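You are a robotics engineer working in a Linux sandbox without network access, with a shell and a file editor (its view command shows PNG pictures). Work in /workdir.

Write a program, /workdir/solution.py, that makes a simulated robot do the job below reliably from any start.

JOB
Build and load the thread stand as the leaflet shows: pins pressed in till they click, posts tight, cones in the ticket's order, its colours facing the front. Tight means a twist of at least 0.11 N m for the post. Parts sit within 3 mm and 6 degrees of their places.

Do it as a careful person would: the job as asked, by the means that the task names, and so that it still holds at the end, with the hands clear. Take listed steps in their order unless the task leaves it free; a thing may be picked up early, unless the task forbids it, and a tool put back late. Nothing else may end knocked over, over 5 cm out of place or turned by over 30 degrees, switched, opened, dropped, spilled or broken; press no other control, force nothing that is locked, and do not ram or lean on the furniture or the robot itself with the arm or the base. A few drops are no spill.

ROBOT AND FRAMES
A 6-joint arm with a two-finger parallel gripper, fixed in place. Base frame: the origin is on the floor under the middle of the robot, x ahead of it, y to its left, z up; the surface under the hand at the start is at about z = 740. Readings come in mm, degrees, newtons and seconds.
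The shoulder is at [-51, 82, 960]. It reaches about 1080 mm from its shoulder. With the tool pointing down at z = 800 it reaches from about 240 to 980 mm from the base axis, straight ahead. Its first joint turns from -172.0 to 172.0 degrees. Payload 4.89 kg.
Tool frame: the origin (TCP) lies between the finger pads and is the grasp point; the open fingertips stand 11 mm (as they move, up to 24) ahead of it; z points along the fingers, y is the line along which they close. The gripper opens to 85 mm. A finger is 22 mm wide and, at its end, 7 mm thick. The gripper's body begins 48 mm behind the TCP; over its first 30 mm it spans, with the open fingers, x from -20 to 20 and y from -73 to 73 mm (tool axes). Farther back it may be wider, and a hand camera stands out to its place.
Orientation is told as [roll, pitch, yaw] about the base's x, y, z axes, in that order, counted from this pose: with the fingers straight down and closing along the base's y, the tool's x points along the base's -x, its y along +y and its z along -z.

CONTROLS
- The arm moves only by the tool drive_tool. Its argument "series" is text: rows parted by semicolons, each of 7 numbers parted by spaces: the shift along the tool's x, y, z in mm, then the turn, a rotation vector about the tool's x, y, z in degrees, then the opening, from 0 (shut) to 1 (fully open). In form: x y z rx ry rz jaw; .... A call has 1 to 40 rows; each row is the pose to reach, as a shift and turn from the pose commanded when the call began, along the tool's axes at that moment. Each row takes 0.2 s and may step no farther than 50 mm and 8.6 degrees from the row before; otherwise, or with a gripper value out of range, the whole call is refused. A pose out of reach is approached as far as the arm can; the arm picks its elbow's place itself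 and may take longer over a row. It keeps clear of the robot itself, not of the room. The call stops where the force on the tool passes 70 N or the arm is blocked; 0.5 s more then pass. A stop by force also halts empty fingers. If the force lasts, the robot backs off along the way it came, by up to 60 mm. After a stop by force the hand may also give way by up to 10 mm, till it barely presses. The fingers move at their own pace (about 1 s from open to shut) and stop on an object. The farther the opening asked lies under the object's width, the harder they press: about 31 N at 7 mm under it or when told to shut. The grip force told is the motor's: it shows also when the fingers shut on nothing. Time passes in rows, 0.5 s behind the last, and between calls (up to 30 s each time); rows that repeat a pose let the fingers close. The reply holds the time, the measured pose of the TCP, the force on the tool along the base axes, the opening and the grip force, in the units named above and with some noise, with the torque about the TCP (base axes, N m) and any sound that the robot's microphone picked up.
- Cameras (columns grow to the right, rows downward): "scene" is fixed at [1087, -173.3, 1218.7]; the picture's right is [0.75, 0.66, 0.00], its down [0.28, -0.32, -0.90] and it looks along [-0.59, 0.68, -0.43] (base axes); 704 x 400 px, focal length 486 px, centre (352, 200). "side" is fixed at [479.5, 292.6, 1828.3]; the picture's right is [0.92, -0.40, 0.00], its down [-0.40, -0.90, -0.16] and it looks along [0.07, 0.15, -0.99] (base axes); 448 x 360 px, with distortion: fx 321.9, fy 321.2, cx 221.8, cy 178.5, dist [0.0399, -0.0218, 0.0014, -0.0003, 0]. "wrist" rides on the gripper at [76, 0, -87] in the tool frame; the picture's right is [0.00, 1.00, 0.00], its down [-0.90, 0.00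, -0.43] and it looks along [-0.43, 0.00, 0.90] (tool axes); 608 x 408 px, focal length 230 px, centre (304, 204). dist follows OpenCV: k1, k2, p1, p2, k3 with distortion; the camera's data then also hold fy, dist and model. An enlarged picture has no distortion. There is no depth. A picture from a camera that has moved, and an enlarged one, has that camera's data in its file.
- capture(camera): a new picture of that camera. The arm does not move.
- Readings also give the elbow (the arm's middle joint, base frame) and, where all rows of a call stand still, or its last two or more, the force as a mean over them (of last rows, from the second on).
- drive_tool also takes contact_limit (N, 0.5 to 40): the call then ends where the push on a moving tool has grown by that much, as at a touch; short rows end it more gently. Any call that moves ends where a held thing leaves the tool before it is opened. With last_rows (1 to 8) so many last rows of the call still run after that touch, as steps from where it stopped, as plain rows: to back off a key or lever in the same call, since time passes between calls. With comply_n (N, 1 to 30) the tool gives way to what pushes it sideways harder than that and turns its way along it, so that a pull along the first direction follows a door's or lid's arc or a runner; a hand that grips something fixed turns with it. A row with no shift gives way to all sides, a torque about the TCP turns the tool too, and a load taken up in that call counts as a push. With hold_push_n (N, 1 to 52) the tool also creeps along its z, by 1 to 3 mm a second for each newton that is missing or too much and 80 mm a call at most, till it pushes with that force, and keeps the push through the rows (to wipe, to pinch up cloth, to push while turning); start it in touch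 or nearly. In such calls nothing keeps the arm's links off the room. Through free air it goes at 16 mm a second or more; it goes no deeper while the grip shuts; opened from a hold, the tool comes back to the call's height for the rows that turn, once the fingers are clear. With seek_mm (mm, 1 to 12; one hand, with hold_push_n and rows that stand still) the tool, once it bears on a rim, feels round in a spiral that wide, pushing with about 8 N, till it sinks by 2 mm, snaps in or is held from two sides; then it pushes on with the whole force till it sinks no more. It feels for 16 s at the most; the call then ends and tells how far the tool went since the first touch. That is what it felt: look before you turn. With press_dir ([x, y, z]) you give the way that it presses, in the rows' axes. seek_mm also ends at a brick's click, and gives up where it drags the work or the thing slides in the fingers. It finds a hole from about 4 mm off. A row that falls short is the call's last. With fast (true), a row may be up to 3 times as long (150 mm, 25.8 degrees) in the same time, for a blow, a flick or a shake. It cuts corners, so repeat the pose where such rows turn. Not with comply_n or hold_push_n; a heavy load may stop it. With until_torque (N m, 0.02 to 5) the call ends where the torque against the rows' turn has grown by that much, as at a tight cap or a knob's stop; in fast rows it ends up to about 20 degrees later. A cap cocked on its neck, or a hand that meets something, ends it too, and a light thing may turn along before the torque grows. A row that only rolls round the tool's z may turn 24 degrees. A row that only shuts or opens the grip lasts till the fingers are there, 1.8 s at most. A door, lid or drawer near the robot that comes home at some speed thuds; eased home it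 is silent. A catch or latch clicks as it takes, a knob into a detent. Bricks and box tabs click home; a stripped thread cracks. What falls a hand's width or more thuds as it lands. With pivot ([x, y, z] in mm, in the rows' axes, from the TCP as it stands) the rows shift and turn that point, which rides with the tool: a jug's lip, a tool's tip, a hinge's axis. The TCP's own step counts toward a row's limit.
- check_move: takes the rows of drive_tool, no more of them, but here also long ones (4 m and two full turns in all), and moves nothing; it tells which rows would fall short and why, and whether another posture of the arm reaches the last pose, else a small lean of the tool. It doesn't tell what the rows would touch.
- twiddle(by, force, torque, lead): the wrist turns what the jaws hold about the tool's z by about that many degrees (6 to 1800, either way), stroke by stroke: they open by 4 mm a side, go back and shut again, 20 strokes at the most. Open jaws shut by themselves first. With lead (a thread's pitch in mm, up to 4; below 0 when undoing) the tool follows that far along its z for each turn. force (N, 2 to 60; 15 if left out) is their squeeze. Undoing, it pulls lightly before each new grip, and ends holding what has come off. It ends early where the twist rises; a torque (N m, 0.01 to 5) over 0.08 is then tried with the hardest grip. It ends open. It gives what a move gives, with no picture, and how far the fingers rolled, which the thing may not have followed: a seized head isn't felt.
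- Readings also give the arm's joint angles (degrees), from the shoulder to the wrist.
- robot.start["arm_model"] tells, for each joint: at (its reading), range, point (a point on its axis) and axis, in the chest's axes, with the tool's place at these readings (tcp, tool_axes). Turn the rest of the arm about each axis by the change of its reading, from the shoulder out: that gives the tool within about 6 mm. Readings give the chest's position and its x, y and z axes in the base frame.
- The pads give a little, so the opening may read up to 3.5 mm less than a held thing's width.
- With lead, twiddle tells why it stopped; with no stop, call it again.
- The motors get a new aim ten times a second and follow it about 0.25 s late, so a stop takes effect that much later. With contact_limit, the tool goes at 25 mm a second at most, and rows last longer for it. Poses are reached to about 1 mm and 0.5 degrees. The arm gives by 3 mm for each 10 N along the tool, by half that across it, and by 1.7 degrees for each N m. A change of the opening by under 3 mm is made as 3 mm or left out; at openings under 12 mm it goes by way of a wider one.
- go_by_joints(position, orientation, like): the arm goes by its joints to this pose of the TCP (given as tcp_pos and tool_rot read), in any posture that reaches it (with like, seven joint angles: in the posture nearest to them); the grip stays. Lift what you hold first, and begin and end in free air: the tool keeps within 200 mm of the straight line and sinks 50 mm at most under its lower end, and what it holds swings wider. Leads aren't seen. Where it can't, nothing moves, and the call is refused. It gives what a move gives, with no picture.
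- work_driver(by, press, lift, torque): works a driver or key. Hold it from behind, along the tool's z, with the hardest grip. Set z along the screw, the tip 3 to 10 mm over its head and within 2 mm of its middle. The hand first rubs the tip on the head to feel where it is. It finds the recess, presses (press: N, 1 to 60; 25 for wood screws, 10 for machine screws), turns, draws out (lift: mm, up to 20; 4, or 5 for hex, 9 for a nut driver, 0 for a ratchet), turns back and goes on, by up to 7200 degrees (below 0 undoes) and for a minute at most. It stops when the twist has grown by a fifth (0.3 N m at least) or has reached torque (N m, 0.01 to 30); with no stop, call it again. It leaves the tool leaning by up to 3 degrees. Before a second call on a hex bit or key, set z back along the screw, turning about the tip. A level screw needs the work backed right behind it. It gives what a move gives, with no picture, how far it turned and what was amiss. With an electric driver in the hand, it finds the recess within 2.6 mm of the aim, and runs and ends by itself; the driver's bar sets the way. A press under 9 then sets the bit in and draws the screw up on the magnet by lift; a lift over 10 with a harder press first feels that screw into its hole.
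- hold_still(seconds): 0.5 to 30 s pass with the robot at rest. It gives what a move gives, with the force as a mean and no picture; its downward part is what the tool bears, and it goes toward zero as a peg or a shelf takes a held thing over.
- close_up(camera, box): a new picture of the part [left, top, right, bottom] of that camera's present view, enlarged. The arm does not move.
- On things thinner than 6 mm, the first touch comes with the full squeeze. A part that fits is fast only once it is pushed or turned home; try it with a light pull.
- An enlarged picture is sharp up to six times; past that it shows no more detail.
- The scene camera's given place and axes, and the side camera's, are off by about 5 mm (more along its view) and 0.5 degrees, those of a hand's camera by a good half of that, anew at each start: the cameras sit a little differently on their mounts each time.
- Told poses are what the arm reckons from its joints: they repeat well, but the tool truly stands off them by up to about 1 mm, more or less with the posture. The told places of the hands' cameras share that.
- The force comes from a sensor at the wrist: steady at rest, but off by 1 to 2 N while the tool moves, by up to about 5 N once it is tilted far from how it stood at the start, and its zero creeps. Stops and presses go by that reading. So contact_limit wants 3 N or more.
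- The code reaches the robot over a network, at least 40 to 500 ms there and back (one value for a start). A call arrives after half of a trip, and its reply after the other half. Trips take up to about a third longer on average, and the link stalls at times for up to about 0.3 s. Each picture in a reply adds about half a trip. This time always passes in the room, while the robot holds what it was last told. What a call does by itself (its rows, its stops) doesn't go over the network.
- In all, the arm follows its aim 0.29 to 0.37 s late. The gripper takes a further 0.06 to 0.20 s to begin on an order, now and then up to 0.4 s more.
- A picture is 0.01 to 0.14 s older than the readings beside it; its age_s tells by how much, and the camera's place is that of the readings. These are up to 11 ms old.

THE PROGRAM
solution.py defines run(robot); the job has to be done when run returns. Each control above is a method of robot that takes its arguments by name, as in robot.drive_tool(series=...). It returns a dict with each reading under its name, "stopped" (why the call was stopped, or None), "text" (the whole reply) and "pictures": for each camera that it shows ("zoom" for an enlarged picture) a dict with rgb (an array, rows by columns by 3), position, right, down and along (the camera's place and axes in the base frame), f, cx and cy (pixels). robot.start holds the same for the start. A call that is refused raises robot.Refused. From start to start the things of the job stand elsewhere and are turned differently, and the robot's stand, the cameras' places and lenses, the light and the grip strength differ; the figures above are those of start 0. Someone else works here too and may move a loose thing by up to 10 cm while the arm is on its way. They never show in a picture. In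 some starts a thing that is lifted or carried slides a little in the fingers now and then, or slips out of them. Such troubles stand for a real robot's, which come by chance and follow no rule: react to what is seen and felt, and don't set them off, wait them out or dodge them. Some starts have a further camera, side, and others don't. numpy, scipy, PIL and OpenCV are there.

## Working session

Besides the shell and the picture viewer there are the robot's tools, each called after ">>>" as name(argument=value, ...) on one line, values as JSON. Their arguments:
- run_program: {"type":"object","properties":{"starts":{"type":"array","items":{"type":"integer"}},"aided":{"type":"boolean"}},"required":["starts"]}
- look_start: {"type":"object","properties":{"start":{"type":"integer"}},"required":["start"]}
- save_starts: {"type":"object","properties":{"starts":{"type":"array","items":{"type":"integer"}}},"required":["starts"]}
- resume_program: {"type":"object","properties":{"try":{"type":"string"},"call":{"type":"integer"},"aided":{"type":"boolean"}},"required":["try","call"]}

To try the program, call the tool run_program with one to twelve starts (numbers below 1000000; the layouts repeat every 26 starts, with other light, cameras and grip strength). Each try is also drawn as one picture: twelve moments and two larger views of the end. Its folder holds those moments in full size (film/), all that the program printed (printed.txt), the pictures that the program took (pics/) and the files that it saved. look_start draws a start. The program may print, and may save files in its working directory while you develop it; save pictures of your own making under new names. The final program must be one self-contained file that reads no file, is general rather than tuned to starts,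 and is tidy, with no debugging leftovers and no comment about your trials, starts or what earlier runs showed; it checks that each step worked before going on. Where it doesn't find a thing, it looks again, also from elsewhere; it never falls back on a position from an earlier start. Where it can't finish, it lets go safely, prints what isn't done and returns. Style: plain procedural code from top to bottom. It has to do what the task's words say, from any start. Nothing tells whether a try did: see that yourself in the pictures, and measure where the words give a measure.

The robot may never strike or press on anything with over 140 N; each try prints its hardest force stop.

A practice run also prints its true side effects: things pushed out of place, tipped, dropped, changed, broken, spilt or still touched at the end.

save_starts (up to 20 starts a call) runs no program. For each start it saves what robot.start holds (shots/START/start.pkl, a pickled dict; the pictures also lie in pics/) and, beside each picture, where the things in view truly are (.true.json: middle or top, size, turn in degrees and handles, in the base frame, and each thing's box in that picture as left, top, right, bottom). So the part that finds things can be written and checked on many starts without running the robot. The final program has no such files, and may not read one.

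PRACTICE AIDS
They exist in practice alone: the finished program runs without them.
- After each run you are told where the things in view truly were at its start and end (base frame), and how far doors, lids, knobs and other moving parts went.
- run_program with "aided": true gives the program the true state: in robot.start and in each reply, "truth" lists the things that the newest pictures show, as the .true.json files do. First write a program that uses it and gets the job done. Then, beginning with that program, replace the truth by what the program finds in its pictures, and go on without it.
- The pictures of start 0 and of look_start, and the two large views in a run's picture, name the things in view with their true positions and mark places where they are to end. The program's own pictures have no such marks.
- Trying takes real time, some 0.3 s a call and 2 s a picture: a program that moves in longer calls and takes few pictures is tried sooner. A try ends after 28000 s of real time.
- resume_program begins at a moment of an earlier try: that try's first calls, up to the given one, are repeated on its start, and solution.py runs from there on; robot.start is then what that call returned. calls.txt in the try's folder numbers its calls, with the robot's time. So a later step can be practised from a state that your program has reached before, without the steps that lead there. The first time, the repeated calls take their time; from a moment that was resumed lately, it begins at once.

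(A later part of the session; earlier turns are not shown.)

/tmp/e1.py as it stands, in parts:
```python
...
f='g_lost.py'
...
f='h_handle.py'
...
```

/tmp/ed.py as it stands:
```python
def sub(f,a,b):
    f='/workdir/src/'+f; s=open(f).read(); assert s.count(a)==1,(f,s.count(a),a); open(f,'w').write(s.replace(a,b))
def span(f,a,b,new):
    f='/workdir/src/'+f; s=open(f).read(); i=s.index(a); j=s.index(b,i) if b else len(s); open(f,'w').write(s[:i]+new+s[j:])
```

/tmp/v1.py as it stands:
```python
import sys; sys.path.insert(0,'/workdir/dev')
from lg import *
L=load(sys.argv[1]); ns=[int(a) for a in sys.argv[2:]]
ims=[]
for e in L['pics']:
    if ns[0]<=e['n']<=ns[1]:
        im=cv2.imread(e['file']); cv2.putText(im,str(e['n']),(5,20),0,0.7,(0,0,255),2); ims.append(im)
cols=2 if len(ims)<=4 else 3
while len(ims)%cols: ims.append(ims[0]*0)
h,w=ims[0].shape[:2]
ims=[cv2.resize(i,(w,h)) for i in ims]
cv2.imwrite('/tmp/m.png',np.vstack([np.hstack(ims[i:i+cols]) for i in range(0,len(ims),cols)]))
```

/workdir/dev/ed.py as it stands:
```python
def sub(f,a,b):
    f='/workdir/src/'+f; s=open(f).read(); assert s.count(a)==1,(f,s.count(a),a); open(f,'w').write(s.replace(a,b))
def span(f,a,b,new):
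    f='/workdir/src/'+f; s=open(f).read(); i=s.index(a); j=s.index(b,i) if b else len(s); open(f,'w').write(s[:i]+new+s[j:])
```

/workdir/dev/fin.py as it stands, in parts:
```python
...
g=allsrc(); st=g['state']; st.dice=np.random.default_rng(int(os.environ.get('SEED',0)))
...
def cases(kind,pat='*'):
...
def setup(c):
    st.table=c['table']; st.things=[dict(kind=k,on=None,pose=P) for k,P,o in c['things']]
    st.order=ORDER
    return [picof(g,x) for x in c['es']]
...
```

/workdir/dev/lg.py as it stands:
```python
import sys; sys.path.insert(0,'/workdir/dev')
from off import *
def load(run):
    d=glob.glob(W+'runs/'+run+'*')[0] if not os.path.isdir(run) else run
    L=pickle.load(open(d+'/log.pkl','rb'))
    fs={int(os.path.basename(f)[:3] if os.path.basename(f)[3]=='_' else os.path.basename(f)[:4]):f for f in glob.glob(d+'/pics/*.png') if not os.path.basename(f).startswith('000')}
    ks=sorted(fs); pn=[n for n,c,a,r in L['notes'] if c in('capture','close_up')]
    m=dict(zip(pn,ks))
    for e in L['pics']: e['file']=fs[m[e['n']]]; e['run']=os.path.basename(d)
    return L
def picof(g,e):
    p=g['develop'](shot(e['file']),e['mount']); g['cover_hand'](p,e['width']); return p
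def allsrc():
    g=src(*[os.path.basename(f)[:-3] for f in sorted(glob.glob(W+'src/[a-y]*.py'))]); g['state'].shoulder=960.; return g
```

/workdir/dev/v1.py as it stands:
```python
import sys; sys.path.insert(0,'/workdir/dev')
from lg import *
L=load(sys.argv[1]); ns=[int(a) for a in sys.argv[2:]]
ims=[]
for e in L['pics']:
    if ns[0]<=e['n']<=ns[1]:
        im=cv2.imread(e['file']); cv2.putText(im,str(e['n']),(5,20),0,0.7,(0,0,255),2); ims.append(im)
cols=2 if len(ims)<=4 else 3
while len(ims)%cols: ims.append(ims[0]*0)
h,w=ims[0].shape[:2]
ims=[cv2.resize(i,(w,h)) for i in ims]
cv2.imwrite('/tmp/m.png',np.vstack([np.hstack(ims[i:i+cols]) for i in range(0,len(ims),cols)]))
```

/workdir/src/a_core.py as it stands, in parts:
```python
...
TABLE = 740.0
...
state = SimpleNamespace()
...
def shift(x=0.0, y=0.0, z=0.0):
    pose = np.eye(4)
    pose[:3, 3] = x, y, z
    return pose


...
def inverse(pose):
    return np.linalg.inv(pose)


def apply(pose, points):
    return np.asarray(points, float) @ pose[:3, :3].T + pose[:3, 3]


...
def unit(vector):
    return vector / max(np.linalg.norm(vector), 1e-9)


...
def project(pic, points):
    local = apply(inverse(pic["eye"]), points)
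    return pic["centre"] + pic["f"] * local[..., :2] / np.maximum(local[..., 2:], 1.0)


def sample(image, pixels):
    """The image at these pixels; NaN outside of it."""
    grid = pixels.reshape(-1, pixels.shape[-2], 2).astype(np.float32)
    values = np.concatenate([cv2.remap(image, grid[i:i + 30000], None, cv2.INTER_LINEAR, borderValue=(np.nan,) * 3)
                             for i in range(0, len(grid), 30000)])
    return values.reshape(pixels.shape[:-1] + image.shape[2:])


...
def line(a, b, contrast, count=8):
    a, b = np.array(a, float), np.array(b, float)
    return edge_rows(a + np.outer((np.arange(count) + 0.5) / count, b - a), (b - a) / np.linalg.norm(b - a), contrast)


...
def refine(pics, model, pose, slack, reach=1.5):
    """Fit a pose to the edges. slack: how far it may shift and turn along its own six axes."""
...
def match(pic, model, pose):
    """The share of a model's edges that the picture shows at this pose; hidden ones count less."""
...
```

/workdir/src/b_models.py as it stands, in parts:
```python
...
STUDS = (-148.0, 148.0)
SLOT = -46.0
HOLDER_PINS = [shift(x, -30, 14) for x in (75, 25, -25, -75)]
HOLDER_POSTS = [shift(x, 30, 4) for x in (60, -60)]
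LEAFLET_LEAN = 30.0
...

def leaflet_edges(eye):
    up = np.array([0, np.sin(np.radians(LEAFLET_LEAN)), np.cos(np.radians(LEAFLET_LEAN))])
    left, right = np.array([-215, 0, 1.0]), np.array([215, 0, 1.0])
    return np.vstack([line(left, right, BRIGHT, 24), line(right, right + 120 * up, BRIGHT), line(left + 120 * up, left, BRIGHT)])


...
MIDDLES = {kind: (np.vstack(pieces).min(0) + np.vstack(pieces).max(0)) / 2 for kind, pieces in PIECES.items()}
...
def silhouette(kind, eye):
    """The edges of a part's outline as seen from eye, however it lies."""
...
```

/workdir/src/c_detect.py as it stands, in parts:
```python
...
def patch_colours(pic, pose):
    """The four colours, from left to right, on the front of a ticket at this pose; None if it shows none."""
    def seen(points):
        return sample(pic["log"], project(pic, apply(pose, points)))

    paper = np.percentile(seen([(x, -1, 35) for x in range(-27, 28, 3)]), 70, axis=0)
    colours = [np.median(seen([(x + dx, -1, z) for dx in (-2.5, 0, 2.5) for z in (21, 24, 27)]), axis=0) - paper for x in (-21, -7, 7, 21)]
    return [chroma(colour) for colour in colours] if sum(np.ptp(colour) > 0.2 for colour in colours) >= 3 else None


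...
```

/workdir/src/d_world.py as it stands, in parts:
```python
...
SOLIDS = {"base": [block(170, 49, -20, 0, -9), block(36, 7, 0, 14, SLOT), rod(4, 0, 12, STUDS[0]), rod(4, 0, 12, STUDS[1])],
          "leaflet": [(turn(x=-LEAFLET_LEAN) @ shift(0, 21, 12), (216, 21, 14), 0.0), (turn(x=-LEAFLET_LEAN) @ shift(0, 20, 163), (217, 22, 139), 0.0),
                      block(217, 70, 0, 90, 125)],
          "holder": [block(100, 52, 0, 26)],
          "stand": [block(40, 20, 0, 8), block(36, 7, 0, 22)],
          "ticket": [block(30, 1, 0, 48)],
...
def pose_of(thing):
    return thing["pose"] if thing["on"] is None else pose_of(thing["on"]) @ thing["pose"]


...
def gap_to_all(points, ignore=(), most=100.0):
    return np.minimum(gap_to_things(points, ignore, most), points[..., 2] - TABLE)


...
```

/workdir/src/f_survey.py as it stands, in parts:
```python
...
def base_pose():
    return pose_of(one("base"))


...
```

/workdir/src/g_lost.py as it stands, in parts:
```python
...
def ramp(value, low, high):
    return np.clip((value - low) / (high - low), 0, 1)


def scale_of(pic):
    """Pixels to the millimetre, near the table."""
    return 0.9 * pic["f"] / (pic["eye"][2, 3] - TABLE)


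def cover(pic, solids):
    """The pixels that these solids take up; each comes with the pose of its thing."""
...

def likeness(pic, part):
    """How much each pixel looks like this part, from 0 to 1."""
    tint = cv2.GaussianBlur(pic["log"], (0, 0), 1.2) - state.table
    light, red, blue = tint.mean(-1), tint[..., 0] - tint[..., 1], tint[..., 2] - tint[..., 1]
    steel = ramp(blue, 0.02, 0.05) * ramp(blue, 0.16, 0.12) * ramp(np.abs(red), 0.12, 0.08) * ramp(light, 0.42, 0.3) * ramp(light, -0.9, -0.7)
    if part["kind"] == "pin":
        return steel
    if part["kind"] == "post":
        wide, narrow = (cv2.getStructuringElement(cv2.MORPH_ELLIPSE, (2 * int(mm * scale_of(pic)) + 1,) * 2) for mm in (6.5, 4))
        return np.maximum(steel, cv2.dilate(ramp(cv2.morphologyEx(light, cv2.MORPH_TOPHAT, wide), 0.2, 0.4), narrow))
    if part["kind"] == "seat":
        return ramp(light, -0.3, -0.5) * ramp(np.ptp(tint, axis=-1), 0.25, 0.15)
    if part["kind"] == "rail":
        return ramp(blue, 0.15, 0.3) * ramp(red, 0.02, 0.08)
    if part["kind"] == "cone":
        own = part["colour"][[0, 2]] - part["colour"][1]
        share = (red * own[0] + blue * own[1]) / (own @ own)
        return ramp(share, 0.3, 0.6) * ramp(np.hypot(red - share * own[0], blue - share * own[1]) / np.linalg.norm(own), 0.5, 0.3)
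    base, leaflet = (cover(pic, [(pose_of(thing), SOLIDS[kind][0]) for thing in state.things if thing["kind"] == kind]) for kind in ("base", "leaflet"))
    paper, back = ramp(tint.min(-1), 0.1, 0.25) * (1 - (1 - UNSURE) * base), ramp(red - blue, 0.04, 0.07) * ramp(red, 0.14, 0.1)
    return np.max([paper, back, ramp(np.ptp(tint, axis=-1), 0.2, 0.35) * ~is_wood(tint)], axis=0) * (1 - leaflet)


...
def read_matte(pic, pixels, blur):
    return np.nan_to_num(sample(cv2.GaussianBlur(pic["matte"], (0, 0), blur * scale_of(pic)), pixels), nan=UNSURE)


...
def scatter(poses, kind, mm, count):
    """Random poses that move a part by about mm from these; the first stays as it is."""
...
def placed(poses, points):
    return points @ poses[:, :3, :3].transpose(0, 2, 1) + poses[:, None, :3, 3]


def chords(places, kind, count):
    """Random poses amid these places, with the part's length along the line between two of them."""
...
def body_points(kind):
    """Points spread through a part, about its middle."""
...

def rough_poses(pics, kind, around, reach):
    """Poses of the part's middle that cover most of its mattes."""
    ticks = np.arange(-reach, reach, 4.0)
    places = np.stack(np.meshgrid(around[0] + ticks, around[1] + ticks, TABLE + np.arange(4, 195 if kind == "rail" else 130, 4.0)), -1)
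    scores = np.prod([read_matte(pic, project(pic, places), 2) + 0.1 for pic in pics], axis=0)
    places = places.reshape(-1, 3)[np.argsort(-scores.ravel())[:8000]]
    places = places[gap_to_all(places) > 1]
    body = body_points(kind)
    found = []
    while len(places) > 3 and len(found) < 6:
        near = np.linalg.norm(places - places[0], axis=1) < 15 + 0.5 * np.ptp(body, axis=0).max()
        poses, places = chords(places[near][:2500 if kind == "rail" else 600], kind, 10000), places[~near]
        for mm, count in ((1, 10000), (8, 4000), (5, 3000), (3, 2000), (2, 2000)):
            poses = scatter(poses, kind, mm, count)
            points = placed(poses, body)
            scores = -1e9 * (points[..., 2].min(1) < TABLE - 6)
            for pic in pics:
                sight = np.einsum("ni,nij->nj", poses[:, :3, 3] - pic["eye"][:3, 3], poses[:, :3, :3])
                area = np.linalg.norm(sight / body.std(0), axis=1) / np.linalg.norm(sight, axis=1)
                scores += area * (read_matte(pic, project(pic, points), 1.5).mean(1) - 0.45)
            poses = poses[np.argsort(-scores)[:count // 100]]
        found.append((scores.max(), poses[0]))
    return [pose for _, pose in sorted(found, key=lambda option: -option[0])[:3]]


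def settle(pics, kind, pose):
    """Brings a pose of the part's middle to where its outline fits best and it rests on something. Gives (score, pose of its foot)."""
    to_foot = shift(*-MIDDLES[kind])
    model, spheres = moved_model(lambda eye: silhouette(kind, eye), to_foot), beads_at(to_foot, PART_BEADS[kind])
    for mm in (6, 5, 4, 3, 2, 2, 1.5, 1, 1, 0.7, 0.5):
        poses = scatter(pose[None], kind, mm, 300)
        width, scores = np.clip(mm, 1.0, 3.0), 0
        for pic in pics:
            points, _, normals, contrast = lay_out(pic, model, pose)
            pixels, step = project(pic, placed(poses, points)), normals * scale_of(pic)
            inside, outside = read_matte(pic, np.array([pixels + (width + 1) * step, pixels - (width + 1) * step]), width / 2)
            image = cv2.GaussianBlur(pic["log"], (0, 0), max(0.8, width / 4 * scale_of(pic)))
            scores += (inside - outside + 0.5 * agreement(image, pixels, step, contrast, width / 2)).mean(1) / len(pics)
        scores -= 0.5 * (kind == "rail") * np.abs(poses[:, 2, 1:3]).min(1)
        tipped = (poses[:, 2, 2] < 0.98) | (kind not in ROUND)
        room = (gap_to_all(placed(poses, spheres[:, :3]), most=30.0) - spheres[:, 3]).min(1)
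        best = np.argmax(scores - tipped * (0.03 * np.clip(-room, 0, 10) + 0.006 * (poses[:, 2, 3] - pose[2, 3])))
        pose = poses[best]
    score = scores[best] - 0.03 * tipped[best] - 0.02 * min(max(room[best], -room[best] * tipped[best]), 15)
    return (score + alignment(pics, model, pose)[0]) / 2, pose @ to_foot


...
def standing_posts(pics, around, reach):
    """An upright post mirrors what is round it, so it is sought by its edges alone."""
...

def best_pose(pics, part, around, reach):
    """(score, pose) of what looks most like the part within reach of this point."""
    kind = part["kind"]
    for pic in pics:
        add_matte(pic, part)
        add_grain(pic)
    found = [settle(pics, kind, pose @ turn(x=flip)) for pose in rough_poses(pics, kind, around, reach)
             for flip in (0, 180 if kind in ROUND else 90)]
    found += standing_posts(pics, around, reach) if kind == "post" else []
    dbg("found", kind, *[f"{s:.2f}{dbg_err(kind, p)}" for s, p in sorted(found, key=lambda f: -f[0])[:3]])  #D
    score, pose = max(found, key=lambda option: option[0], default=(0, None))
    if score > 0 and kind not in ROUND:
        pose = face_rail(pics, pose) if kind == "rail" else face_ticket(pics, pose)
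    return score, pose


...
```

View /tmp/m.png

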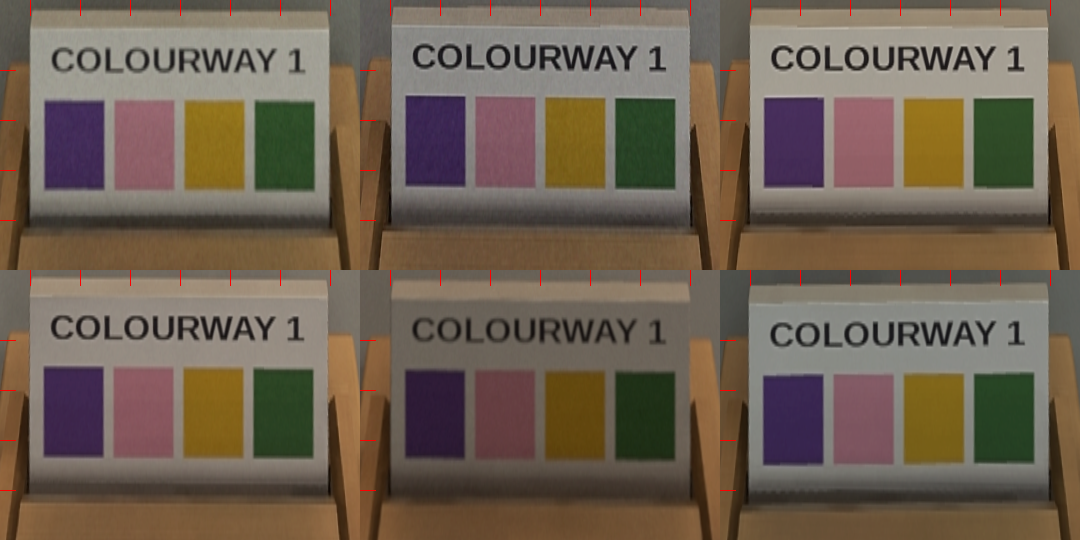

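```bash
cd /workdir && cp -r src /tmp/src_before_print && python3 - <<'E'
import sys; sys.path.insert(0,'dev')
from ed import *
sub('b_models.py','SLOT = -46.0\n','SLOT = -46.0\nPATCHES = (-21.0, -7.0, 7.0, 21.0)\n')
sub('b_models.py','''def leaflet_edges(eye):''','''def print_edges(eye):
    """The colour patches on the ticket's front."""
    corners = np.array([(-6, -1, 15.7), (6, -1, 15.7), (6, -1, 33.7), (-6, -1, 33.7), (-6, -1, 15.7)])
    return np.vstack([line(a + (x, 0, 0), b + (x, 0, 0), colour + 1.5 * colour.mean(), 4)
                      for x, colour in zip(PATCHES, state.order) for a, b in zip(corners, corners[1:])])


def leaflet_edges(eye):''')
sub('c_detect.py','for x in (-21, -7, 7, 21)]','for x in PATCHES]')
sub('g_lost.py','''def likeness(pic, part):
    """How much each pixel looks like this part, from 0 to 1."""
    tint = cv2.GaussianBlur(pic["log"], (0, 0), 1.2) - state.table
''','''def tint_of(pic):
    return cv2.GaussianBlur(pic["log"], (0, 0), 1.2) - state.table


def hue_match(tint, colour):
    hues, own = tint[..., ::2] - tint[..., 1:2], colour[::2] - colour[1]
    share = hues @ own / (own @ own)
    return ramp(share, 0.3, 0.6) * ramp(np.linalg.norm(hues - share[..., None] * own, axis=-1) / np.linalg.norm(own), 0.5, 0.3)


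def likeness(pic, part):
    """How much each pixel looks like this part, from 0 to 1."""
    tint = tint_of(pic)
''')
span('g_lost.py','''        own = part["colour"][[0, 2]]''','''    base, leaflet =''','''        return hue_match(tint, part["colour"])
''')
span('g_lost.py','def rough_poses(','def settle(','''def climb(poses, kind, worth):
    """(worth, pose) of the best pose that a random search reaches from these."""
    for mm, count in ((1, len(poses)), (8, 4000), (5, 3000), (3, 2000), (2, 2000)):
        poses = scatter(poses, kind, mm, count)
        scores = worth(poses)
        poses = poses[np.argsort(-scores)[:count // 100]]
    return scores.max(), poses[0]


def sight_lines(pic, poses):
    """The direction to the camera, in the axes of each of these poses."""
    sight = np.einsum("ni,nij->nj", pic["eye"][:3, 3] - poses[:, :3, 3], poses[:, :3, :3])
    return sight / np.linalg.norm(sight, axis=1, keepdims=True)


def rough_poses(pics, kind, around, reach):
    """Poses of the part's middle that cover most of its mattes."""
    def covered(poses):
        points = placed(poses, body)
        return sum(np.linalg.norm(sight_lines(pic, poses) / body.std(0), axis=1) * (read_matte(pic, project(pic, points), 1.5).mean(1) - 0.45)
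                   for pic in pics) - 1e9 * (points[..., 2].min(1) < TABLE - 6)

    ticks = np.arange(-reach, reach, 4.0)
    places = np.stack(np.meshgrid(around[0] + ticks, around[1] + ticks, TABLE + np.arange(4, 195 if kind == "rail" else 130, 4.0)), -1)
    scores = np.prod([read_matte(pic, project(pic, places), 2) + 0.1 for pic in pics], axis=0)
    places = places.reshape(-1, 3)[np.argsort(-scores.ravel())[:8000]]
    places = places[gap_to_all(places) > 1]
    body = body_points(kind)
    found = []
    while len(places) > 3 and len(found) < 6:
        near = np.linalg.norm(places - places[0], axis=1) < 15 + 0.5 * np.ptp(body, axis=0).max()
        found.append(climb(chords(places[near][:2500 if kind == "rail" else 600], kind, 10000), kind, covered))
        places = places[~near]
    return [pose for _, pose in sorted(found, key=lambda option: -option[0])[:3]]


''')
sub('g_lost.py','''def best_pose(pics''','''def colour_rows(pic):
    """Where a picture shows the ticket's four colours in a row: places along the lines of sight to the row's ends."""
    firsts, lasts = (cv2.connectedComponentsWithStats(np.uint8(hue > 0.5))[3][1:] for hue in pic["hues"][::3])
    for row in (np.linspace(a, b, 4) for a in firsts for b in lasts if 10 < np.linalg.norm(a - b) / scale_of(pic) < 80):
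        if all(hue[round(y), round(x)] > 0.5 for hue, (x, y) in zip(pic["hues"], row)):
            rays = np.column_stack([(row[::3] - pic["centre"]) / pic["f"], np.ones(2)]) @ pic["eye"][:3, :3].T
            yield np.vstack([pic["eye"][:3, 3] + np.outer((TABLE + np.arange(0, 110, 2) - pic["eye"][2, 3]) / ray[2], ray) for ray in rays])


def printed_tickets(pics):
    """The ticket may be as pale as what is behind it, so it is also sought by its print alone."""
    inner = np.array([(x, -1, z) for x in (-4, 4) for z in (-6, 0, 7.5)])
    outer = np.array([(x, -1, z) for x in (-3, 3) for z in (-11, 12.5)] + [(-9, -1, 0), (9, -1, 0)])

    def shown(poses):
        steps = [[np.nan_to_num(sample(hue, project(pic, placed(poses, np.vstack([inner, outer]) + (x, 0, 0))))) @ np.repeat([1, -1], 6) / 6
                  for hue, x in zip(pic["hues"], PATCHES)] for pic in pics]
        return sum(ramp(-sight_lines(pic, poses)[:, 1], 0.05, 0.25) * (np.mean(step, axis=0) - 0.1) for pic, step in zip(pics, steps))

    def model(eye):
        return np.vstack([silhouette("ticket", eye)] + [print_edges(eye)] * bool(unit(eye)[1] < -0.15))

    found = []
    for pic in pics:
        pic["hues"] = [np.float32(hue_match(tint_of(pic), colour)) for colour in state.order]
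    for places in itertools.islice((places for pic in pics for places in colour_rows(pic)), 8):
        pose = climb(chords(places, "ticket", 30000), "ticket", shown)[1] @ shift(*-MIDDLES["ticket"])
        pose = refine(pics, model, pose, (5, 5, 5, 10, 10, 10), 2.5)
        scores = [match(pic, print_edges, pose) for pic in pics if unit(apply(inverse(pose), pic["eye"][:3, 3]))[1] < -0.2]
        if scores and gap_to_all(apply(pose, MIDDLES["ticket"]), [thing for thing in state.things if thing["kind"] != "leaflet"]) > -6:
            found.append((max(scores) + 0.2 * sum(scores), pose))
    return found


def best_pose(pics''')
sub('g_lost.py','''    found += standing_posts(pics, around, reach) if kind == "post" else []
''','''    found += standing_posts(pics, around, reach) if kind == "post" else printed_tickets(pics) if kind == "ticket" else []
''')
E
cat > dev/pt.py <<'E'
import sys; sys.path.insert(0,'/workdir/dev')
from fin import *
seen={}
for c in cases('ticket',sys.argv[1] if len(sys.argv)>1 else '*'):
    t=c['truth']; there=t is not None and np.abs(np.array(t['centre'][:2])-c['where'][:2]).max()<c['size']
    key=(c['name'].split(':')[0],c['tag'],there,tuple(t['centre']) if t else 0); seen[key]=seen.get(key,0)+1
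    if seen[key]>(1 if there else 9): continue
    pics=setup(c); t0=time.time(); f=sorted(g['printed_tickets'](pics),key=lambda o:-o[0]); dt=time.time()-t0
    if f or there: print(c['name'],c['tag'],'there' if there else 'away',t and (t['centre'][2],t['tilt']),f'{dt:.1f}s',*[f"{s:.2f}{np.round(g['apply'](P,(0,0,24))-(t['centre'] if t else 0),1).tolist()}t{g['tilt_of'](P):.0f}" for s,P in f[:3]],flush=True)
E
timeout 550 python3 dev/pt.py
```

```text
16.26:349 zoom there (741.0, 90) 1.3s 1.28[-0.2, -0.2, 0.7]t90 1.27[-0.2, -0.2, 0.7]t90 1.27[-0.2, -0.2, 0.7]t90
16.27:366 zoom there (768.0, 8) 0.5s 0.78[-5.6, 6.4, -21.3]t7
16.28:363 zoom there (753.0, 106) 1.2s 1.33[0.3, 0.3, 1.5]t107 1.33[0.3, 0.3, 1.5]t107 1.33[0.3, 0.3, 1.5]t107
16.29:359 zoom there (772.0, 2) 0.5s
16.30:365 zoom there (751.0, 65) 0.1s
16.32:366 zoom there (745.0, 98) 1.2s 1.43[-0.3, -0.6, 0.8]t100 1.43[-0.3, -0.6, 0.8]t100 1.43[-0.3, -0.6, 0.8]t100
16.33:370 zoom there (774.0, 22) 0.5s 0.77[3.4, -2.8, -11.5]t21
19.39:375 search there (764.0, 0) 1.1s 0.89[0.5, -0.2, 0.2]t0 0.08[38.6, 353.6, 77.7]t117
19.41:617 search there (741.0, 90) 1.9s 1.34[-0.3, 0.2, 0.6]t92 1.34[-0.3, 0.2, 0.6]t92 1.34[-0.3, 0.2, 0.6]t92
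19.41:625 confirm there (741.0, 90) 2.2s 1.65[-0.3, 0.3, 0.2]t92 1.65[-0.3, 0.3, 0.3]t92 1.65[-0.3, 0.3, 0.3]t92
22.56:652 search there (741.0, 90) 2.1s 1.46[0.2, 0.8, 0.6]t91 1.46[0.2, 0.8, 0.6]t91 1.46[0.2, 0.8, 0.6]t91
22.56:660 confirm there (741.0, 90) 2.2s 1.62[0.3, 0.9, 0.2]t91 1.62[0.3, 0.9, 0.2]t91 1.62[0.3, 0.9, 0.2]t91
22.56:685 search there (741.0, 90) 2.1s 1.43[0.4, 0.2, 0.7]t91 1.43[0.4, 0.2, 0.7]t91 1.43[0.4, 0.2, 0.7]t91
22.56:693 confirm there (741.0, 90) 2.2s 1.68[0.4, 0.3, 0.6]t91 1.68[0.4, 0.3, 0.6]t91 1.67[0.4, 0.2, 0.6]t91
22.56:719 search there (741.0, 90) 2.0s 1.41[0.9, 0.9, 0.6]t89 1.40[0.9, 0.9, 0.6]t89 1.40[0.9, 0.9, 0.6]t89
22.56:727 confirm there (741.0, 90) 2.1s 1.65[0.8, 0.8, 0.1]t90 1.65[0.8, 0.8, 0.1]t90 1.65[0.8, 0.8, 0.1]t90
22.57:419 search there (746.0, 79) 0.6s 0.21[113.3, 306.4, 92.3]t120
22.57:451 search away (746.0, 79) 3.5s 0.42[141.6, 358.2, 40.9]t34 0.39[141.8, 359.4, 39.0]t28 0.37[142.0, 358.7, 40.3]t27
22.57:479 search away (746.0, 79) 4.0s 0.44[138.5, 366.5, 36.6]t24 0.42[138.5, 365.5, 38.0]t27 0.41[138.7, 365.0, 39.0]t27
22.57:507 search away (746.0, 79) 3.5s 0.36[138.9, 364.6, 39.8]t24 0.33[138.7, 366.3, 37.5]t24 0.31[139.2, 364.2, 36.8]t34
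22.57:523 search away (746.0, 79) 2.6s 0.39[137.5, 364.4, 39.7]t24 0.33[139.2, 365.7, 39.6]t27 0.32[139.2, 365.8, 39.1]t26
22.57:539 search away (746.0, 79) 2.2s 0.42[138.2, 365.2, 36.3]t25 0.38[139.2, 364.0, 39.6]t29 0.37[139.3, 363.3, 40.0]t25
22.57:555 search away (746.0, 79) 2.2s 0.54[138.0, 363.6, 41.5]t20 0.49[136.7, 363.0, 42.1]t22 0.34[138.1, 364.5, 41.8]t20
22.57:563 confirm away (746.0, 79) 2.7s 0.39[44.7, 459.7, 46.8]t3 0.32[43.7, 455.0, 38.6]t64 0.26[45.2, 459.9, 45.6]t8
22.58:412 search there (754.0, 57) 2.6s 1.29[0.6, -0.1, 1.0]t55 1.29[0.6, -0.1, 1.0]t55 1.29[0.6, -0.1, 1.0]t55
22.58:420 confirm there (754.0, 57) 2.1s 1.52[0.7, -0.1, 0.3]t56 1.52[0.7, -0.1, 0.3]t56 1.52[0.7, -0.1, 0.3]t56
22.60:455 search there (741.0, 90) 0.6s 0.19[178.7, 228.9, 95.4]t123
22.61:393 search there (745.0, 83) 0.6s 0.19[196.8, 216.0, 88.4]t121
22.61:417 confirm away (745.0, 83) 4.0s 0.33[231.1, 247.8, 31.6]t59 0.29[230.5, 247.6, 32.2]t59 0.23[225.9, 250.9, 45.6]t31
22.61:434 confirm there (745.0, 83) 0.2s
22.61:450 search away (745.0, 83) 2.5s 0.40[227.4, 255.7, 37.9]t26 0.40[227.5, 256.8, 37.1]t19 0.39[226.6, 255.9, 35.8]t22
22.61:480 search away (745.0, 83) 3.0s 0.33[227.4, 255.7, 39.0]t20 0.33[227.3, 251.9, 44.0]t23 0.03[260.7, 291.4, 110.9]t107
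22.61:510 search away (745.0, 83) 3.5s 0.42[230.8, 258.0, 37.7]t23 0.39[230.5, 257.7, 38.1]t27 0.38[231.0, 256.4, 40.4]t22
22.61:518 confirm away (745.0, 83) 4.0s 0.42[229.5, 253.2, 44.2]t26 0.37[229.2, 253.0, 44.8]t26 0.35[234.3, 250.6, 32.5]t55
22.61:538 search away (745.0, 83) 3.8s 0.60[262.2, 293.6, 115.0]t44 0.56[259.4, 291.8, 116.2]t64 0.44[228.6, 253.7, 43.0]t22
22.61:546 confirm away (745.0, 83) 4.1s 0.32[234.0, 250.4, 32.9]t54 0.27[234.0, 249.9, 32.4]t54 0.26[234.1, 250.1, 32.6]t60
22.61:566 search away (745.0, 83) 4.1s 0.50[259.9, 292.8, 115.1]t69 0.46[229.5, 253.1, 43.4]t23 0.46[229.5, 253.3, 43.3]t24
22.61:598 search away (745.0, 83) 1.6s 0.40[229.9, 255.8, 38.9]t23 0.40[229.9, 254.8, 40.0]t23 0.39[230.3, 256.5, 37.6]t22
22.61:606 search away (745.0, 83) 2.1s 0.37[229.8, 254.8, 42.9]t28 0.30[229.1, 255.0, 44.2]t23
22.61:614 confirm away (745.0, 83) 2.3s 0.16[122.9, 338.7, 40.8]t80 0.14[127.8, 338.4, 40.4]t50
22.61:642 confirm away (745.0, 83) 4.4s 0.37[235.0, 253.6, 33.2]t57 0.28[229.1, 255.3, 41.6]t59 0.25[227.8, 255.5, 35.1]t38
23.57:450 search there (746.0, 79) 0.7s 0.14[104.4, 293.4, 108.0]t117
23.57:458 confirm there (746.0, 79) 0.2s
23.57:485 search there (741.0, 90) 2.2s 1.47[-1.0, 0.5, 0.6]t91 1.47[-1.0, 0.5, 0.6]t91 1.47[-1.0, 0.5, 0.6]t91
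23.57:493 confirm there (741.0, 90) 2.3s 1.66[-0.8, 0.4, 0.5]t91 1.66[-0.8, 0.4, 0.5]t91 1.66[-0.8, 0.4, 0.5]t91
23.59:472 search there (741.0, 90) 2.2s 0.16[230.5, 120.5, 89.7]t121 0.16[229.5, 120.9, 90.6]t120 0.02[332.9, 183.3, 91.9]t114
23.59:480 confirm there (741.0, 90) 0.2s
23.59:500 search there (741.0, 90) 1.2s 0.21[220.5, 120.2, 96.6]t119 0.18[213.6, 117.6, 105.0]t118
23.59:508 confirm there (741.0, 90) 0.2s
23.59:528 search there (741.0, 90) 0.7s 0.16[217.9, 120.7, 97.6]t118
23.59:536 confirm there (741.0, 90) 0.2s
23.59:563 search there (741.0, 90) 0.7s 0.07[43.0, 259.6, 103.3]t133
23.59:571 confirm there (741.0, 90) 0.2s
23.59:597 search there (741.0, 90) 2.7s 1.41[0.8, -0.5, 0.7]t92 1.41[0.8, -0.5, 0.7]t91 1.41[0.8, -0.5, 0.7]t92
23.59:605 confirm there (741.0, 90) 2.2s 1.46[0.7, -0.4, 0.4]t92 1.45[0.7, -0.4, 0.4]t92 1.45[0.7, -0.4, 0.4]t92
23.59:631 search there (741.0, 90) 2.5s 1.40[0.5, -0.0, 0.9]t90 1.40[0.5, -0.0, 0.9]t90 1.40[0.5, -0.0, 0.9]t90
23.59:639 confirm there (741.0, 90) 2.2s 1.43[0.3, 0.1, 0.6]t91 1.43[0.3, 0.1, 0.6]t91 1.43[0.3, 0.1, 0.6]t91
23.59:663 search there (741.0, 90) 2.2s 1.44[0.1, -0.4, 0.8]t90 1.44[0.2, -0.4, 0.8]t90 1.44[0.2, -0.4, 0.8]t90
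23.59:671 confirm there (741.0, 90) 2.6s 1.61[0.1, -0.5, 0.3]t91 1.61[0.1, -0.5, 0.3]t91 1.61[0.1, -0.5, 0.3]t91
23.59:727 search there (741.0, 90) 3.9s 1.43[-0.1, 0.3, 0.8]t90 1.43[-0.1, 0.3, 0.8]t90 1.43[-0.1, 0.3, 0.8]t90
23.59:735 confirm there (741.0, 90) 2.9s 1.53[0.0, 0.3, 0.6]t91 1.53[0.0, 0.3, 0.6]t91 1.53[0.0, 0.3, 0.6]t91
23.59:759 search there (741.0, 90) 2.5s 1.38[-0.1, -0.1, 0.8]t92 1.38[-0.1, -0.1, 0.9]t92 1.38[-0.1, -0.1, 0.8]t92
23.59:767 confirm there (741.0, 90) 2.7s 1.50[0.1, 0.0, 0.3]t92 1.50[0.1, 0.0, 0.3]t92 1.50[0.1, 0.0, 0.3]t92
23.59:791 search there (741.0, 90) 2.7s 1.41[-0.0, -0.1, 0.9]t90 1.41[-0.0, -0.1, 0.9]t90 1.41[-0.0, -0.1, 0.9]t90
23.59:799 confirm there (741.0, 90) 2.8s 1.55[-0.0, 0.1, 0.4]t91 1.55[0.0, 0.1, 0.4]t91 1.55[0.0, 0.1, 0.4]t91
23.60:489 search there (746.0, 101) 3.3s 1.50[0.6, 0.2, 0.2]t102 1.50[0.6, 0.2, 0.2]t102 1.50[0.6, 0.2, 0.2]t102
23.60:497 confirm there (746.0, 101) 2.5s 1.73[0.8, 0.3, 0.2]t103 1.73[0.8, 0.3, 0.2]t103 1.73[0.8, 0.3, 0.2]t103
23.60:516 search there (745.0, 101) 2.7s 1.47[0.4, -0.1, 1.0]t102 1.47[0.4, -0.1, 1.0]t102 1.47[0.4, -0.1, 1.0]t102
23.60:524 confirm there (745.0, 101) 2.7s 1.71[0.5, -0.2, 1.5]t103 1.71[0.5, -0.2, 1.5]t103 1.71[0.5, -0.2, 1.5]t103
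23.60:544 search there (741.0, 90) 3.1s 1.40[-0.1, 0.2, 0.7]t91 1.40[-0.1, 0.2, 0.7]t91 1.40[-0.1, 0.2, 0.7]t91
23.60:552 confirm there (741.0, 90) 2.5s 1.68[-0.1, 0.3, 0.7]t92 1.68[-0.1, 0.3, 0.7]t92 1.68[-0.1, 0.3, 0.7]t92
23.60:576 search there (741.0, 90) 2.4s 1.47[-0.2, -0.5, 0.5]t90 1.47[-0.1, -0.5, 0.5]t90 1.47[-0.1, -0.5, 0.6]t90
23.60:584 confirm there (741.0, 90) 2.3s 1.65[-0.3, -0.4, 0.5]t91 1.65[-0.3, -0.4, 0.5]t91 1.65[-0.3, -0.4, 0.5]t91
23.61:501 search there (752.0, 63) 3.6s 1.33[0.6, 0.5, 0.5]t62 1.32[0.6, 0.5, 0.5]t62 1.32[0.6, 0.5, 0.5]t62
23.61:509 confirm there (752.0, 63) 3.4s 1.59[0.7, 0.6, 0.2]t62 1.59[0.7, 0.6, 0.2]t62 1.59[0.7, 0.6, 0.2]t62
23.61:533 search there (741.0, 90) 3.2s 1.31[0.5, 0.2, 0.5]t91 1.30[0.5, 0.2, 0.5]t91 1.30[0.5, 0.2, 0.5]t91
23.61:541 confirm there (741.0, 90) 3.3s 1.61[0.6, 0.2, 0.3]t92 1.61[0.6, 0.2, 0.3]t92 1.61[0.6, 0.2, 0.3]t92
23.61:562 search there (757.0, 47) 3.5s 1.35[0.9, 0.4, 0.7]t45 1.35[0.9, 0.4, 0.7]t45 1.35[0.9, 0.4, 0.7]t45
23.61:570 confirm there (757.0, 47) 2.6s 1.67[1.0, 0.6, 0.4]t46 1.67[1.0, 0.6, 0.3]t46 1.67[1.0, 0.6, 0.4]t46
23.61:590 search there (758.0, 45) 3.8s 1.31[0.7, 0.1, -0.1]t45 1.31[0.6, 0.1, -0.1]t45 1.31[0.6, 0.1, -0.1]t45
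23.61:598 confirm there (758.0, 45) 2.5s 1.69[0.7, 0.5, -0.4]t45 1.68[0.7, 0.5, -0.4]t45 1.68[0.7, 0.5, -0.4]t45
23.62:623 search there (752.0, 89) 0.9s 0.14[235.0, 133.0, 92.2]t124
23.62:631 confirm there (752.0, 89) 0.2s
23.62:651 search there (753.0, 89) 1.2s 0.16[240.9, 140.4, 68.9]t113
23.62:659 confirm there (753.0, 89) 0.3s
23.62:679 search there (753.0, 89) 1.3s 0.12[226.8, 139.8, 82.7]t106
23.62:687 confirm there (753.0, 89) 0.3s
23.62:735 search there (753.0, 89) 0.8s 0.20[233.5, 144.3, 70.9]t116
23.62:743 confirm there (753.0, 89) 0.2s
23.62:791 search there (753.0, 90) 0.9s 0.17[211.7, 134.0, 101.4]t122
23.62:799 confirm there (753.0, 90) 0.3s
23.62:845 search there (753.0, 90) 1.2s 0.11[226.8, 147.9, 75.8]t114
23.62:853 confirm there (753.0, 90) 0.3s
23.63:392 search there (741.0, 90) 0.8s 0.20[184.5, 171.1, 102.5]t125
23.63:400 confirm there (741.0, 90) 0.2s
23.63:426 search there (741.0, 90) 1.4s 0.06[309.2, 21.0, 104.9]t124
23.63:434 confirm there (741.0, 90) 0.5s
23.63:459 search there (741.0, 90) 3.6s 1.43[-0.6, -0.8, 0.6]t90 1.43[-0.6, -0.8, 0.6]t90 1.43[-0.6, -0.8, 0.6]t90
23.63:467 confirm there (741.0, 90) 3.2s 1.60[-0.4, -0.9, 0.1]t90 1.60[-0.4, -0.9, 0.1]t90 1.60[-0.4, -0.9, 0.1]t90
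26.62:624 search there (752.0, 89) 1.0s 0.15[232.4, 129.5, 81.0]t110
26.62:632 confirm there (752.0, 89) 0.2s
26.62:661 search there (752.0, 89) 0.8s 0.18[239.2, 141.7, 68.5]t114
26.62:669 confirm there (752.0, 89) 0.2s
26.62:741 search there (752.0, 90) 0.8s 0.12[241.8, 142.8, 66.3]t116
26.62:749 confirm there (752.0, 90) 0.3s
27.62:624 search there (752.0, 89) 1.2s 0.16[235.9, 129.2, 78.5]t112
27.62:632 confirm there (752.0, 89) 0.3s
27.62:678 search there (752.0, 90) 0.3s
27.62:686 confirm there (752.0, 90) 0.3s
27.62:840 search there (751.0, 90) 0.2s
27.62:848 confirm there (751.0, 90) 0.2s
27.62:867 search there (751.0, 90) 0.2s
27.62:875 confirm there (751.0, 90) 0.2s
27.62:894 search there (751.0, 90) 0.3s
27.62:902 confirm there (751.0, 90) 0.2s
27.62:928 search there (741.0, 90) 3.9s 1.56[0.3, 0.5, 0.7]t92 1.56[0.2, 0.5, 0.7]t92 1.56[0.3, 0.5, 0.7]t92
27.62:936 confirm there (741.0, 90) 3.8s 1.64[0.2, 0.5, 0.9]t92 1.64[0.2, 0.5, 0.9]t92 1.64[0.2, 0.5, 0.9]t92
28.59:473 search there (741.0, 90) 1.0s 0.16[215.7, 111.9, 97.7]t116
28.59:481 confirm there (741.0, 90) 0.3s
28.59:507 search there (741.0, 90) 3.8s 1.41[0.6, -0.5, 0.3]t91 1.41[0.6, -0.5, 0.3]t91 1.41[0.6, -0.5, 0.3]t91
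28.59:515 confirm there (741.0, 90) 4.3s 1.56[0.5, -0.5, 0.3]t91 1.56[0.5, -0.5, 0.3]t91 1.56[0.5, -0.5, 0.3]t91
28.59:550 search there (741.0, 90) 2.6s 1.40[-0.2, -0.2, 0.6]t91 1.40[-0.2, -0.2, 0.6]t91 1.40[-0.2, -0.2, 0.6]t91
28.59:558 confirm there (741.0, 90) 3.0s 1.63[-0.2, -0.2, 0.5]t91 1.63[-0.2, -0.2, 0.5]t91 1.63[-0.2, -0.2, 0.5]t91
29.62:624 search there (752.0, 89) 0.7s 0.16[238.9, 130.9, 74.8]t112
29.62:632 confirm there (752.0, 89) 0.3s
29.62:651 search there (752.0, 90) 0.2s
29.62:659 confirm there (752.0, 90) 0.3s
29.62:678 search there (751.0, 90) 0.3s
29.62:686 confirm there (751.0, 90) 0.3s
29.62:705 search there (745.0, 90) 0.3s
29.62:713 confirm there (745.0, 90) 0.3s
29.62:736 search there (741.0, 90) 3.8s 1.53[-0.2, 0.5, 0.6]t91 1.53[-0.2, 0.5, 0.7]t91 1.53[-0.2, 0.5, 0.7]t91
29.62:744 confirm there (741.0, 90) 2.8s 1.64[-0.3, 0.5, 0.5]t91 1.64[-0.3, 0.5, 0.6]t91 1.64[-0.3, 0.5, 0.6]t91
30.64:589 search there (741.0, 90) 0.7s 0.14[162.6, 252.4, 108.4]t120
30.64:597 confirm there (741.0, 90) 0.2s
30.64:650 search there (741.0, 90) 4.0s 1.41[-0.1, -0.6, 0.7]t91 1.41[-0.1, -0.6, 0.7]t91 1.41[-0.1, -0.6, 0.7]t91
30.64:658 confirm there (741.0, 90) 3.4s 1.64[-0.1, -0.6, 0.5]t91 1.64[-0.1, -0.6, 0.5]t91 1.64[-0.1, -0.6, 0.5]t91
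30.65:569 search there (772.0, 0) 0.7s 1.05[-0.1, -0.3, 0.2]t1
30.65:593 search away (772.0, 0) 3.1s 0.32[252.9, 292.3, 15.0]t76 0.31[253.1, 292.4, 14.9]t76 0.29[253.6, 292.2, 14.9]t74
30.65:601 search away (772.0, 0) 2.8s 0.19[257.5, 287.6, 14.3]t61 0.18[257.5, 287.9, 14.0]t61
30.65:625 search away (772.0, 0) 1.4s 0.07[264.8, 190.1, 71.7]t120
30.65:633 search away (772.0, 0) 3.1s 0.62[255.9, 292.6, 10.5]t40 0.36[253.1, 293.3, 14.3]t82 0.35[252.0, 293.6, 15.3]t75
30.67:495 search there (764.0, 6) 3.5s 1.08[-0.0, 0.4, 0.4]t5 1.08[-0.1, 0.3, 0.8]t6 1.08[-0.1, 0.3, 0.7]t6
30.67:527 search away (764.0, 6) 1.7s 1.10[-0.0, 0.3, 0.4]t6 1.10[-0.0, 0.4, 0.3]t6
30.67:535 search away (764.0, 6) 2.4s 1.04[0.2, 0.1, 0.9]t6 1.04[0.2, 0.1, 0.9]t6 0.04[161.7, 147.1, 46.0]t102
30.67:543 search away (764.0, 6) 2.4s 0.40[195.3, 152.0, 17.7]t27 0.31[195.0, 151.0, 18.5]t102 0.30[194.9, 151.1, 18.0]t95
30.67:551 search away (764.0, 6) 2.4s 0.45[195.6, 149.0, 21.1]t48 0.33[192.5, 149.2, 22.4]t50 0.29[192.8, 149.1, 21.7]t50
30.78:629 search there (772.0, 0) 1.5s 0.82[1.1, -0.2, 0.7]t0 0.81[1.1, -0.4, 0.6]t1
30.78:645 confirm there (772.0, 0) 1.8s 1.13[1.0, -0.2, 0.2]t0 1.13[1.0, -0.1, 0.2]t0
30.78:669 search away (772.0, 0) 1.4s 0.38[276.6, 358.6, 14.3]t20 0.36[277.5, 361.6, 13.4]t26
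30.78:677 search away (772.0, 0) 2.8s 0.43[274.5, 357.9, 14.9]t73 0.39[274.9, 357.7, 14.1]t75 0.26[284.3, 360.7, 3.1]t33
30.78:709 search away (772.0, 0) 1.5s 0.39[273.6, 357.5, 14.7]t82 0.30[272.6, 357.1, 16.0]t82
30.79:628 search there (741.0, 90) 4.7s 1.48[0.6, -0.0, 0.5]t93 1.48[0.6, -0.0, 0.5]t93 1.48[0.6, -0.0, 0.5]t93
30.79:636 confirm there (741.0, 90) 2.8s 1.68[0.6, 0.1, 0.5]t92 1.68[0.6, 0.1, 0.5]t92 1.68[0.6, 0.1, 0.5]t92
30.79:661 search there (741.0, 90) 3.1s 1.51[0.3, 0.8, 0.8]t92 1.51[0.3, 0.8, 0.8]t92 1.51[0.3, 0.8, 0.8]t92
30.79:669 confirm there (741.0, 90) 3.1s 1.67[0.4, 0.9, 0.5]t92 1.67[0.4, 0.9, 0.5]t92 1.67[0.4, 0.9, 0.5]t92
```

```bash
cd /workdir && python3 - <<'E'
import sys; sys.path.insert(0,'dev')
from ed import *
sub('g_lost.py','''    for pic in pics:
        pic["hues"] = [np.float32(hue_match(tint_of(pic), colour)) for colour in state.order]
''','''    for pic in pics:
        pic["hues"] = [np.float32(hue_match(tint_of(pic), colour) * off_leaflet(pic)) for colour in state.order]
''')
sub('g_lost.py','''        if scores and gap_to_all(apply(pose, MIDDLES["ticket"]), [thing for thing in state.things if thing["kind"] != "leaflet"]) > -6:
''','''        if max(scores, default=0) > 0.55:
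''')
sub('g_lost.py','''def tint_of(pic):''','''def off_leaflet(pic):
    return 1 - cover(pic, [(pose_of(thing), solid) for thing in state.things if thing["kind"] == "leaflet" for solid in SOLIDS["leaflet"][:2]])


def tint_of(pic):''')
E
cat > dev/pt2.py <<'E'
import sys; sys.path.insert(0,'/workdir/dev')
from fin import *
V=sys.argv[1]; ramp=g['ramp']; old=g['likeness']
def like(pic,part):
    tint=g['tint_of'](pic); red,blue=tint[...,0]-tint[...,1],tint[...,2]-tint[...,1]
    return ramp(red - blue, 0.04, 0.07) * ramp(red, 0.14, 0.1)*ramp(blue,-.25,-.2)*ramp(red,-.05,-.02)*g['off_leaflet'](pic)
if V=='back': g['likeness']=like
pt=g['printed_tickets']; g['printed_tickets']=lambda p:[]
seen={}; T=[]; F=[]
for c in cases('ticket','0[23][0239]*'):
    t=c['truth']; there=t is not None and np.abs(np.array(t['centre'][:2])-c['where'][:2]).max()<c['size']
    key=(c['name'].split(':')[0],c['tag'],there,tuple(np.round(np.array(t['centre'])/15)) if t else 0); seen[key]=seen.get(key,0)+1
    if seen[key]>(1 if there else 5): continue
    pics=setup(c); f=pt(pics)
    if f:
        s,P=max(f,key=lambda o:o[0])
        if t is None or np.linalg.norm(g['apply'](P,(0,0,24))-t['centre'])>4: print('FALSE PRINT',c['name'],s)
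        continue
    s,P=g['best_pose'](pics,c['part'],c['where'],c['size'])
    err=np.linalg.norm(g['apply'](P,(0,0,24))-t['centre']) if P is not None and t else 999
    (T if there or err<5 else F).append(f"{c['name']}{c['tag'][0]} {s:.2f}"+(f"/{err:.0f}" if there or err<5 else ''))
print(V,'THERE',T); print(V,'AWAY',sorted(F,key=lambda s:-float(s.split()[1]))[:8])
E
export OMP_NUM_THREADS=1 OPENBLAS_NUM_THREADS=1; (timeout 570 python3 dev/pt2.py back > /tmp/o1 2>&1 &  timeout 570 python3 dev/pt2.py old > /tmp/o2 2>&1; wait); cat /tmp/o1 /tmp/o2
```

```text
back THERE ['22.57:419s 1.09/1', '22.60:455s 0.95/1', '22.61:393s 0.93/1', '22.61:434c 1.14/1', '23.57:450s 1.09/1', '23.57:458c 1.19/1', '23.59:472s 0.95/1', '23.59:480c 1.17/1', '23.59:528s 1.08/1', '23.59:536c 1.17/1', '23.59:563s 1.13/1', '23.59:571c 1.15/1', '23.62:623s 0.90/1', '23.62:631c 1.09/1', '23.62:651s 0.94/1', '23.62:659c 1.07/0', '23.62:679s 0.96/1', '23.62:687c 1.06/1', '23.62:845s 0.92/1', '23.62:853c 1.04/1', '23.63:392s 0.96/1', '23.63:400c 1.19/1', '23.63:426s 1.14/1', '23.63:434c 1.18/1', '29.62:624s 1.04/1', '29.62:632c 1.08/1', '29.62:705s 1.14/1', '29.62:713c 1.14/1', '30.64:589s 1.04/1', '30.64:597c 1.20/1']
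back AWAY ['22.61:426s 0.75', '22.57:523s 0.51', '30.67:519c 0.51', '30.78:685c 0.50', '22.61:442s 0.42', '30.65:593s 0.36', '30.67:551s 0.36', '30.78:677s 0.35']
old THERE ['22.57:419s 1.07/1', '22.60:455s 0.94/1', '22.61:393s 0.93/1', '22.61:426s 0.97/1', '22.61:434c 1.13/1', '22.61:442s 0.94/1', '23.57:450s 1.07/1', '23.57:458c 1.16/1', '23.59:472s 0.96/1', '23.59:480c 1.17/1', '23.59:528s 1.07/0', '23.59:536c 1.15/1', '23.59:563s 1.13/1', '23.59:571c 1.15/1', '23.62:623s 0.89/0', '23.62:631c 1.09/1', '23.62:651s 0.93/1', '23.62:659c 1.05/0', '23.62:679s 0.95/1', '23.62:687c 1.04/1', '23.62:845s 0.90/0', '23.62:853c 1.01/1', '23.63:392s 0.95/1', '23.63:400c 1.19/1', '23.63:426s 1.14/1', '23.63:434c 1.18/1', '29.62:624s 1.04/1', '29.62:632c 1.07/1', '29.62:705s 1.14/1', '29.62:713c 1.14/1', '30.64:589s 1.04/1', '30.64:597c 1.20/1']
old AWAY ['30.65:593s 0.36', '30.67:519c 0.36', '30.78:677s 0.36', '30.78:693s 0.36', '30.78:669s 0.33', '30.65:633s 0.32', '30.65:641c 0.32', '22.61:450s 0.31']
```

```bash
cd /workdir && python3 - <<'E'
import sys; sys.path.insert(0,'dev')
from ed import *
sub('g_lost.py','''    base, leaflet = (cover(pic, [(pose_of(thing), SOLIDS[kind][0]) for thing in state.things if thing["kind"] == kind]) for kind in ("base", "leaflet"))
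''','''    base = cover(pic, [(base_pose(), SOLIDS["base"][0])])
''')
sub('g_lost.py','axis=0) * (1 - leaflet)','axis=0) * off_leaflet(pic)')
E
python3 dev/v1.py 016_start29 353 359; python3 - <<'E'
import glob,json,numpy as np
out=[]
for f in sorted(glob.glob('/workdir/shots/*/pics/*side*.true.json')+glob.glob('/workdir/shots/*/*side*.true.json')+glob.glob('/workdir/shots/*/pics/*scene*.true.json')):
    d=json.load(open(f)); d=d if isinstance(d,list) else d.get('things',d)
    T={t['name']:t for t in d}
    b=[t for n,t in T.items() if 'base' in n]; k=[t for n,t in T.items() if n=='colour ticket']
    if b and k: out.append((f.split('/')[3],b[0].get('turn'),k[0].get('turn')))
print(sorted(set(map(str,out))))
E
```

```text
[]
```

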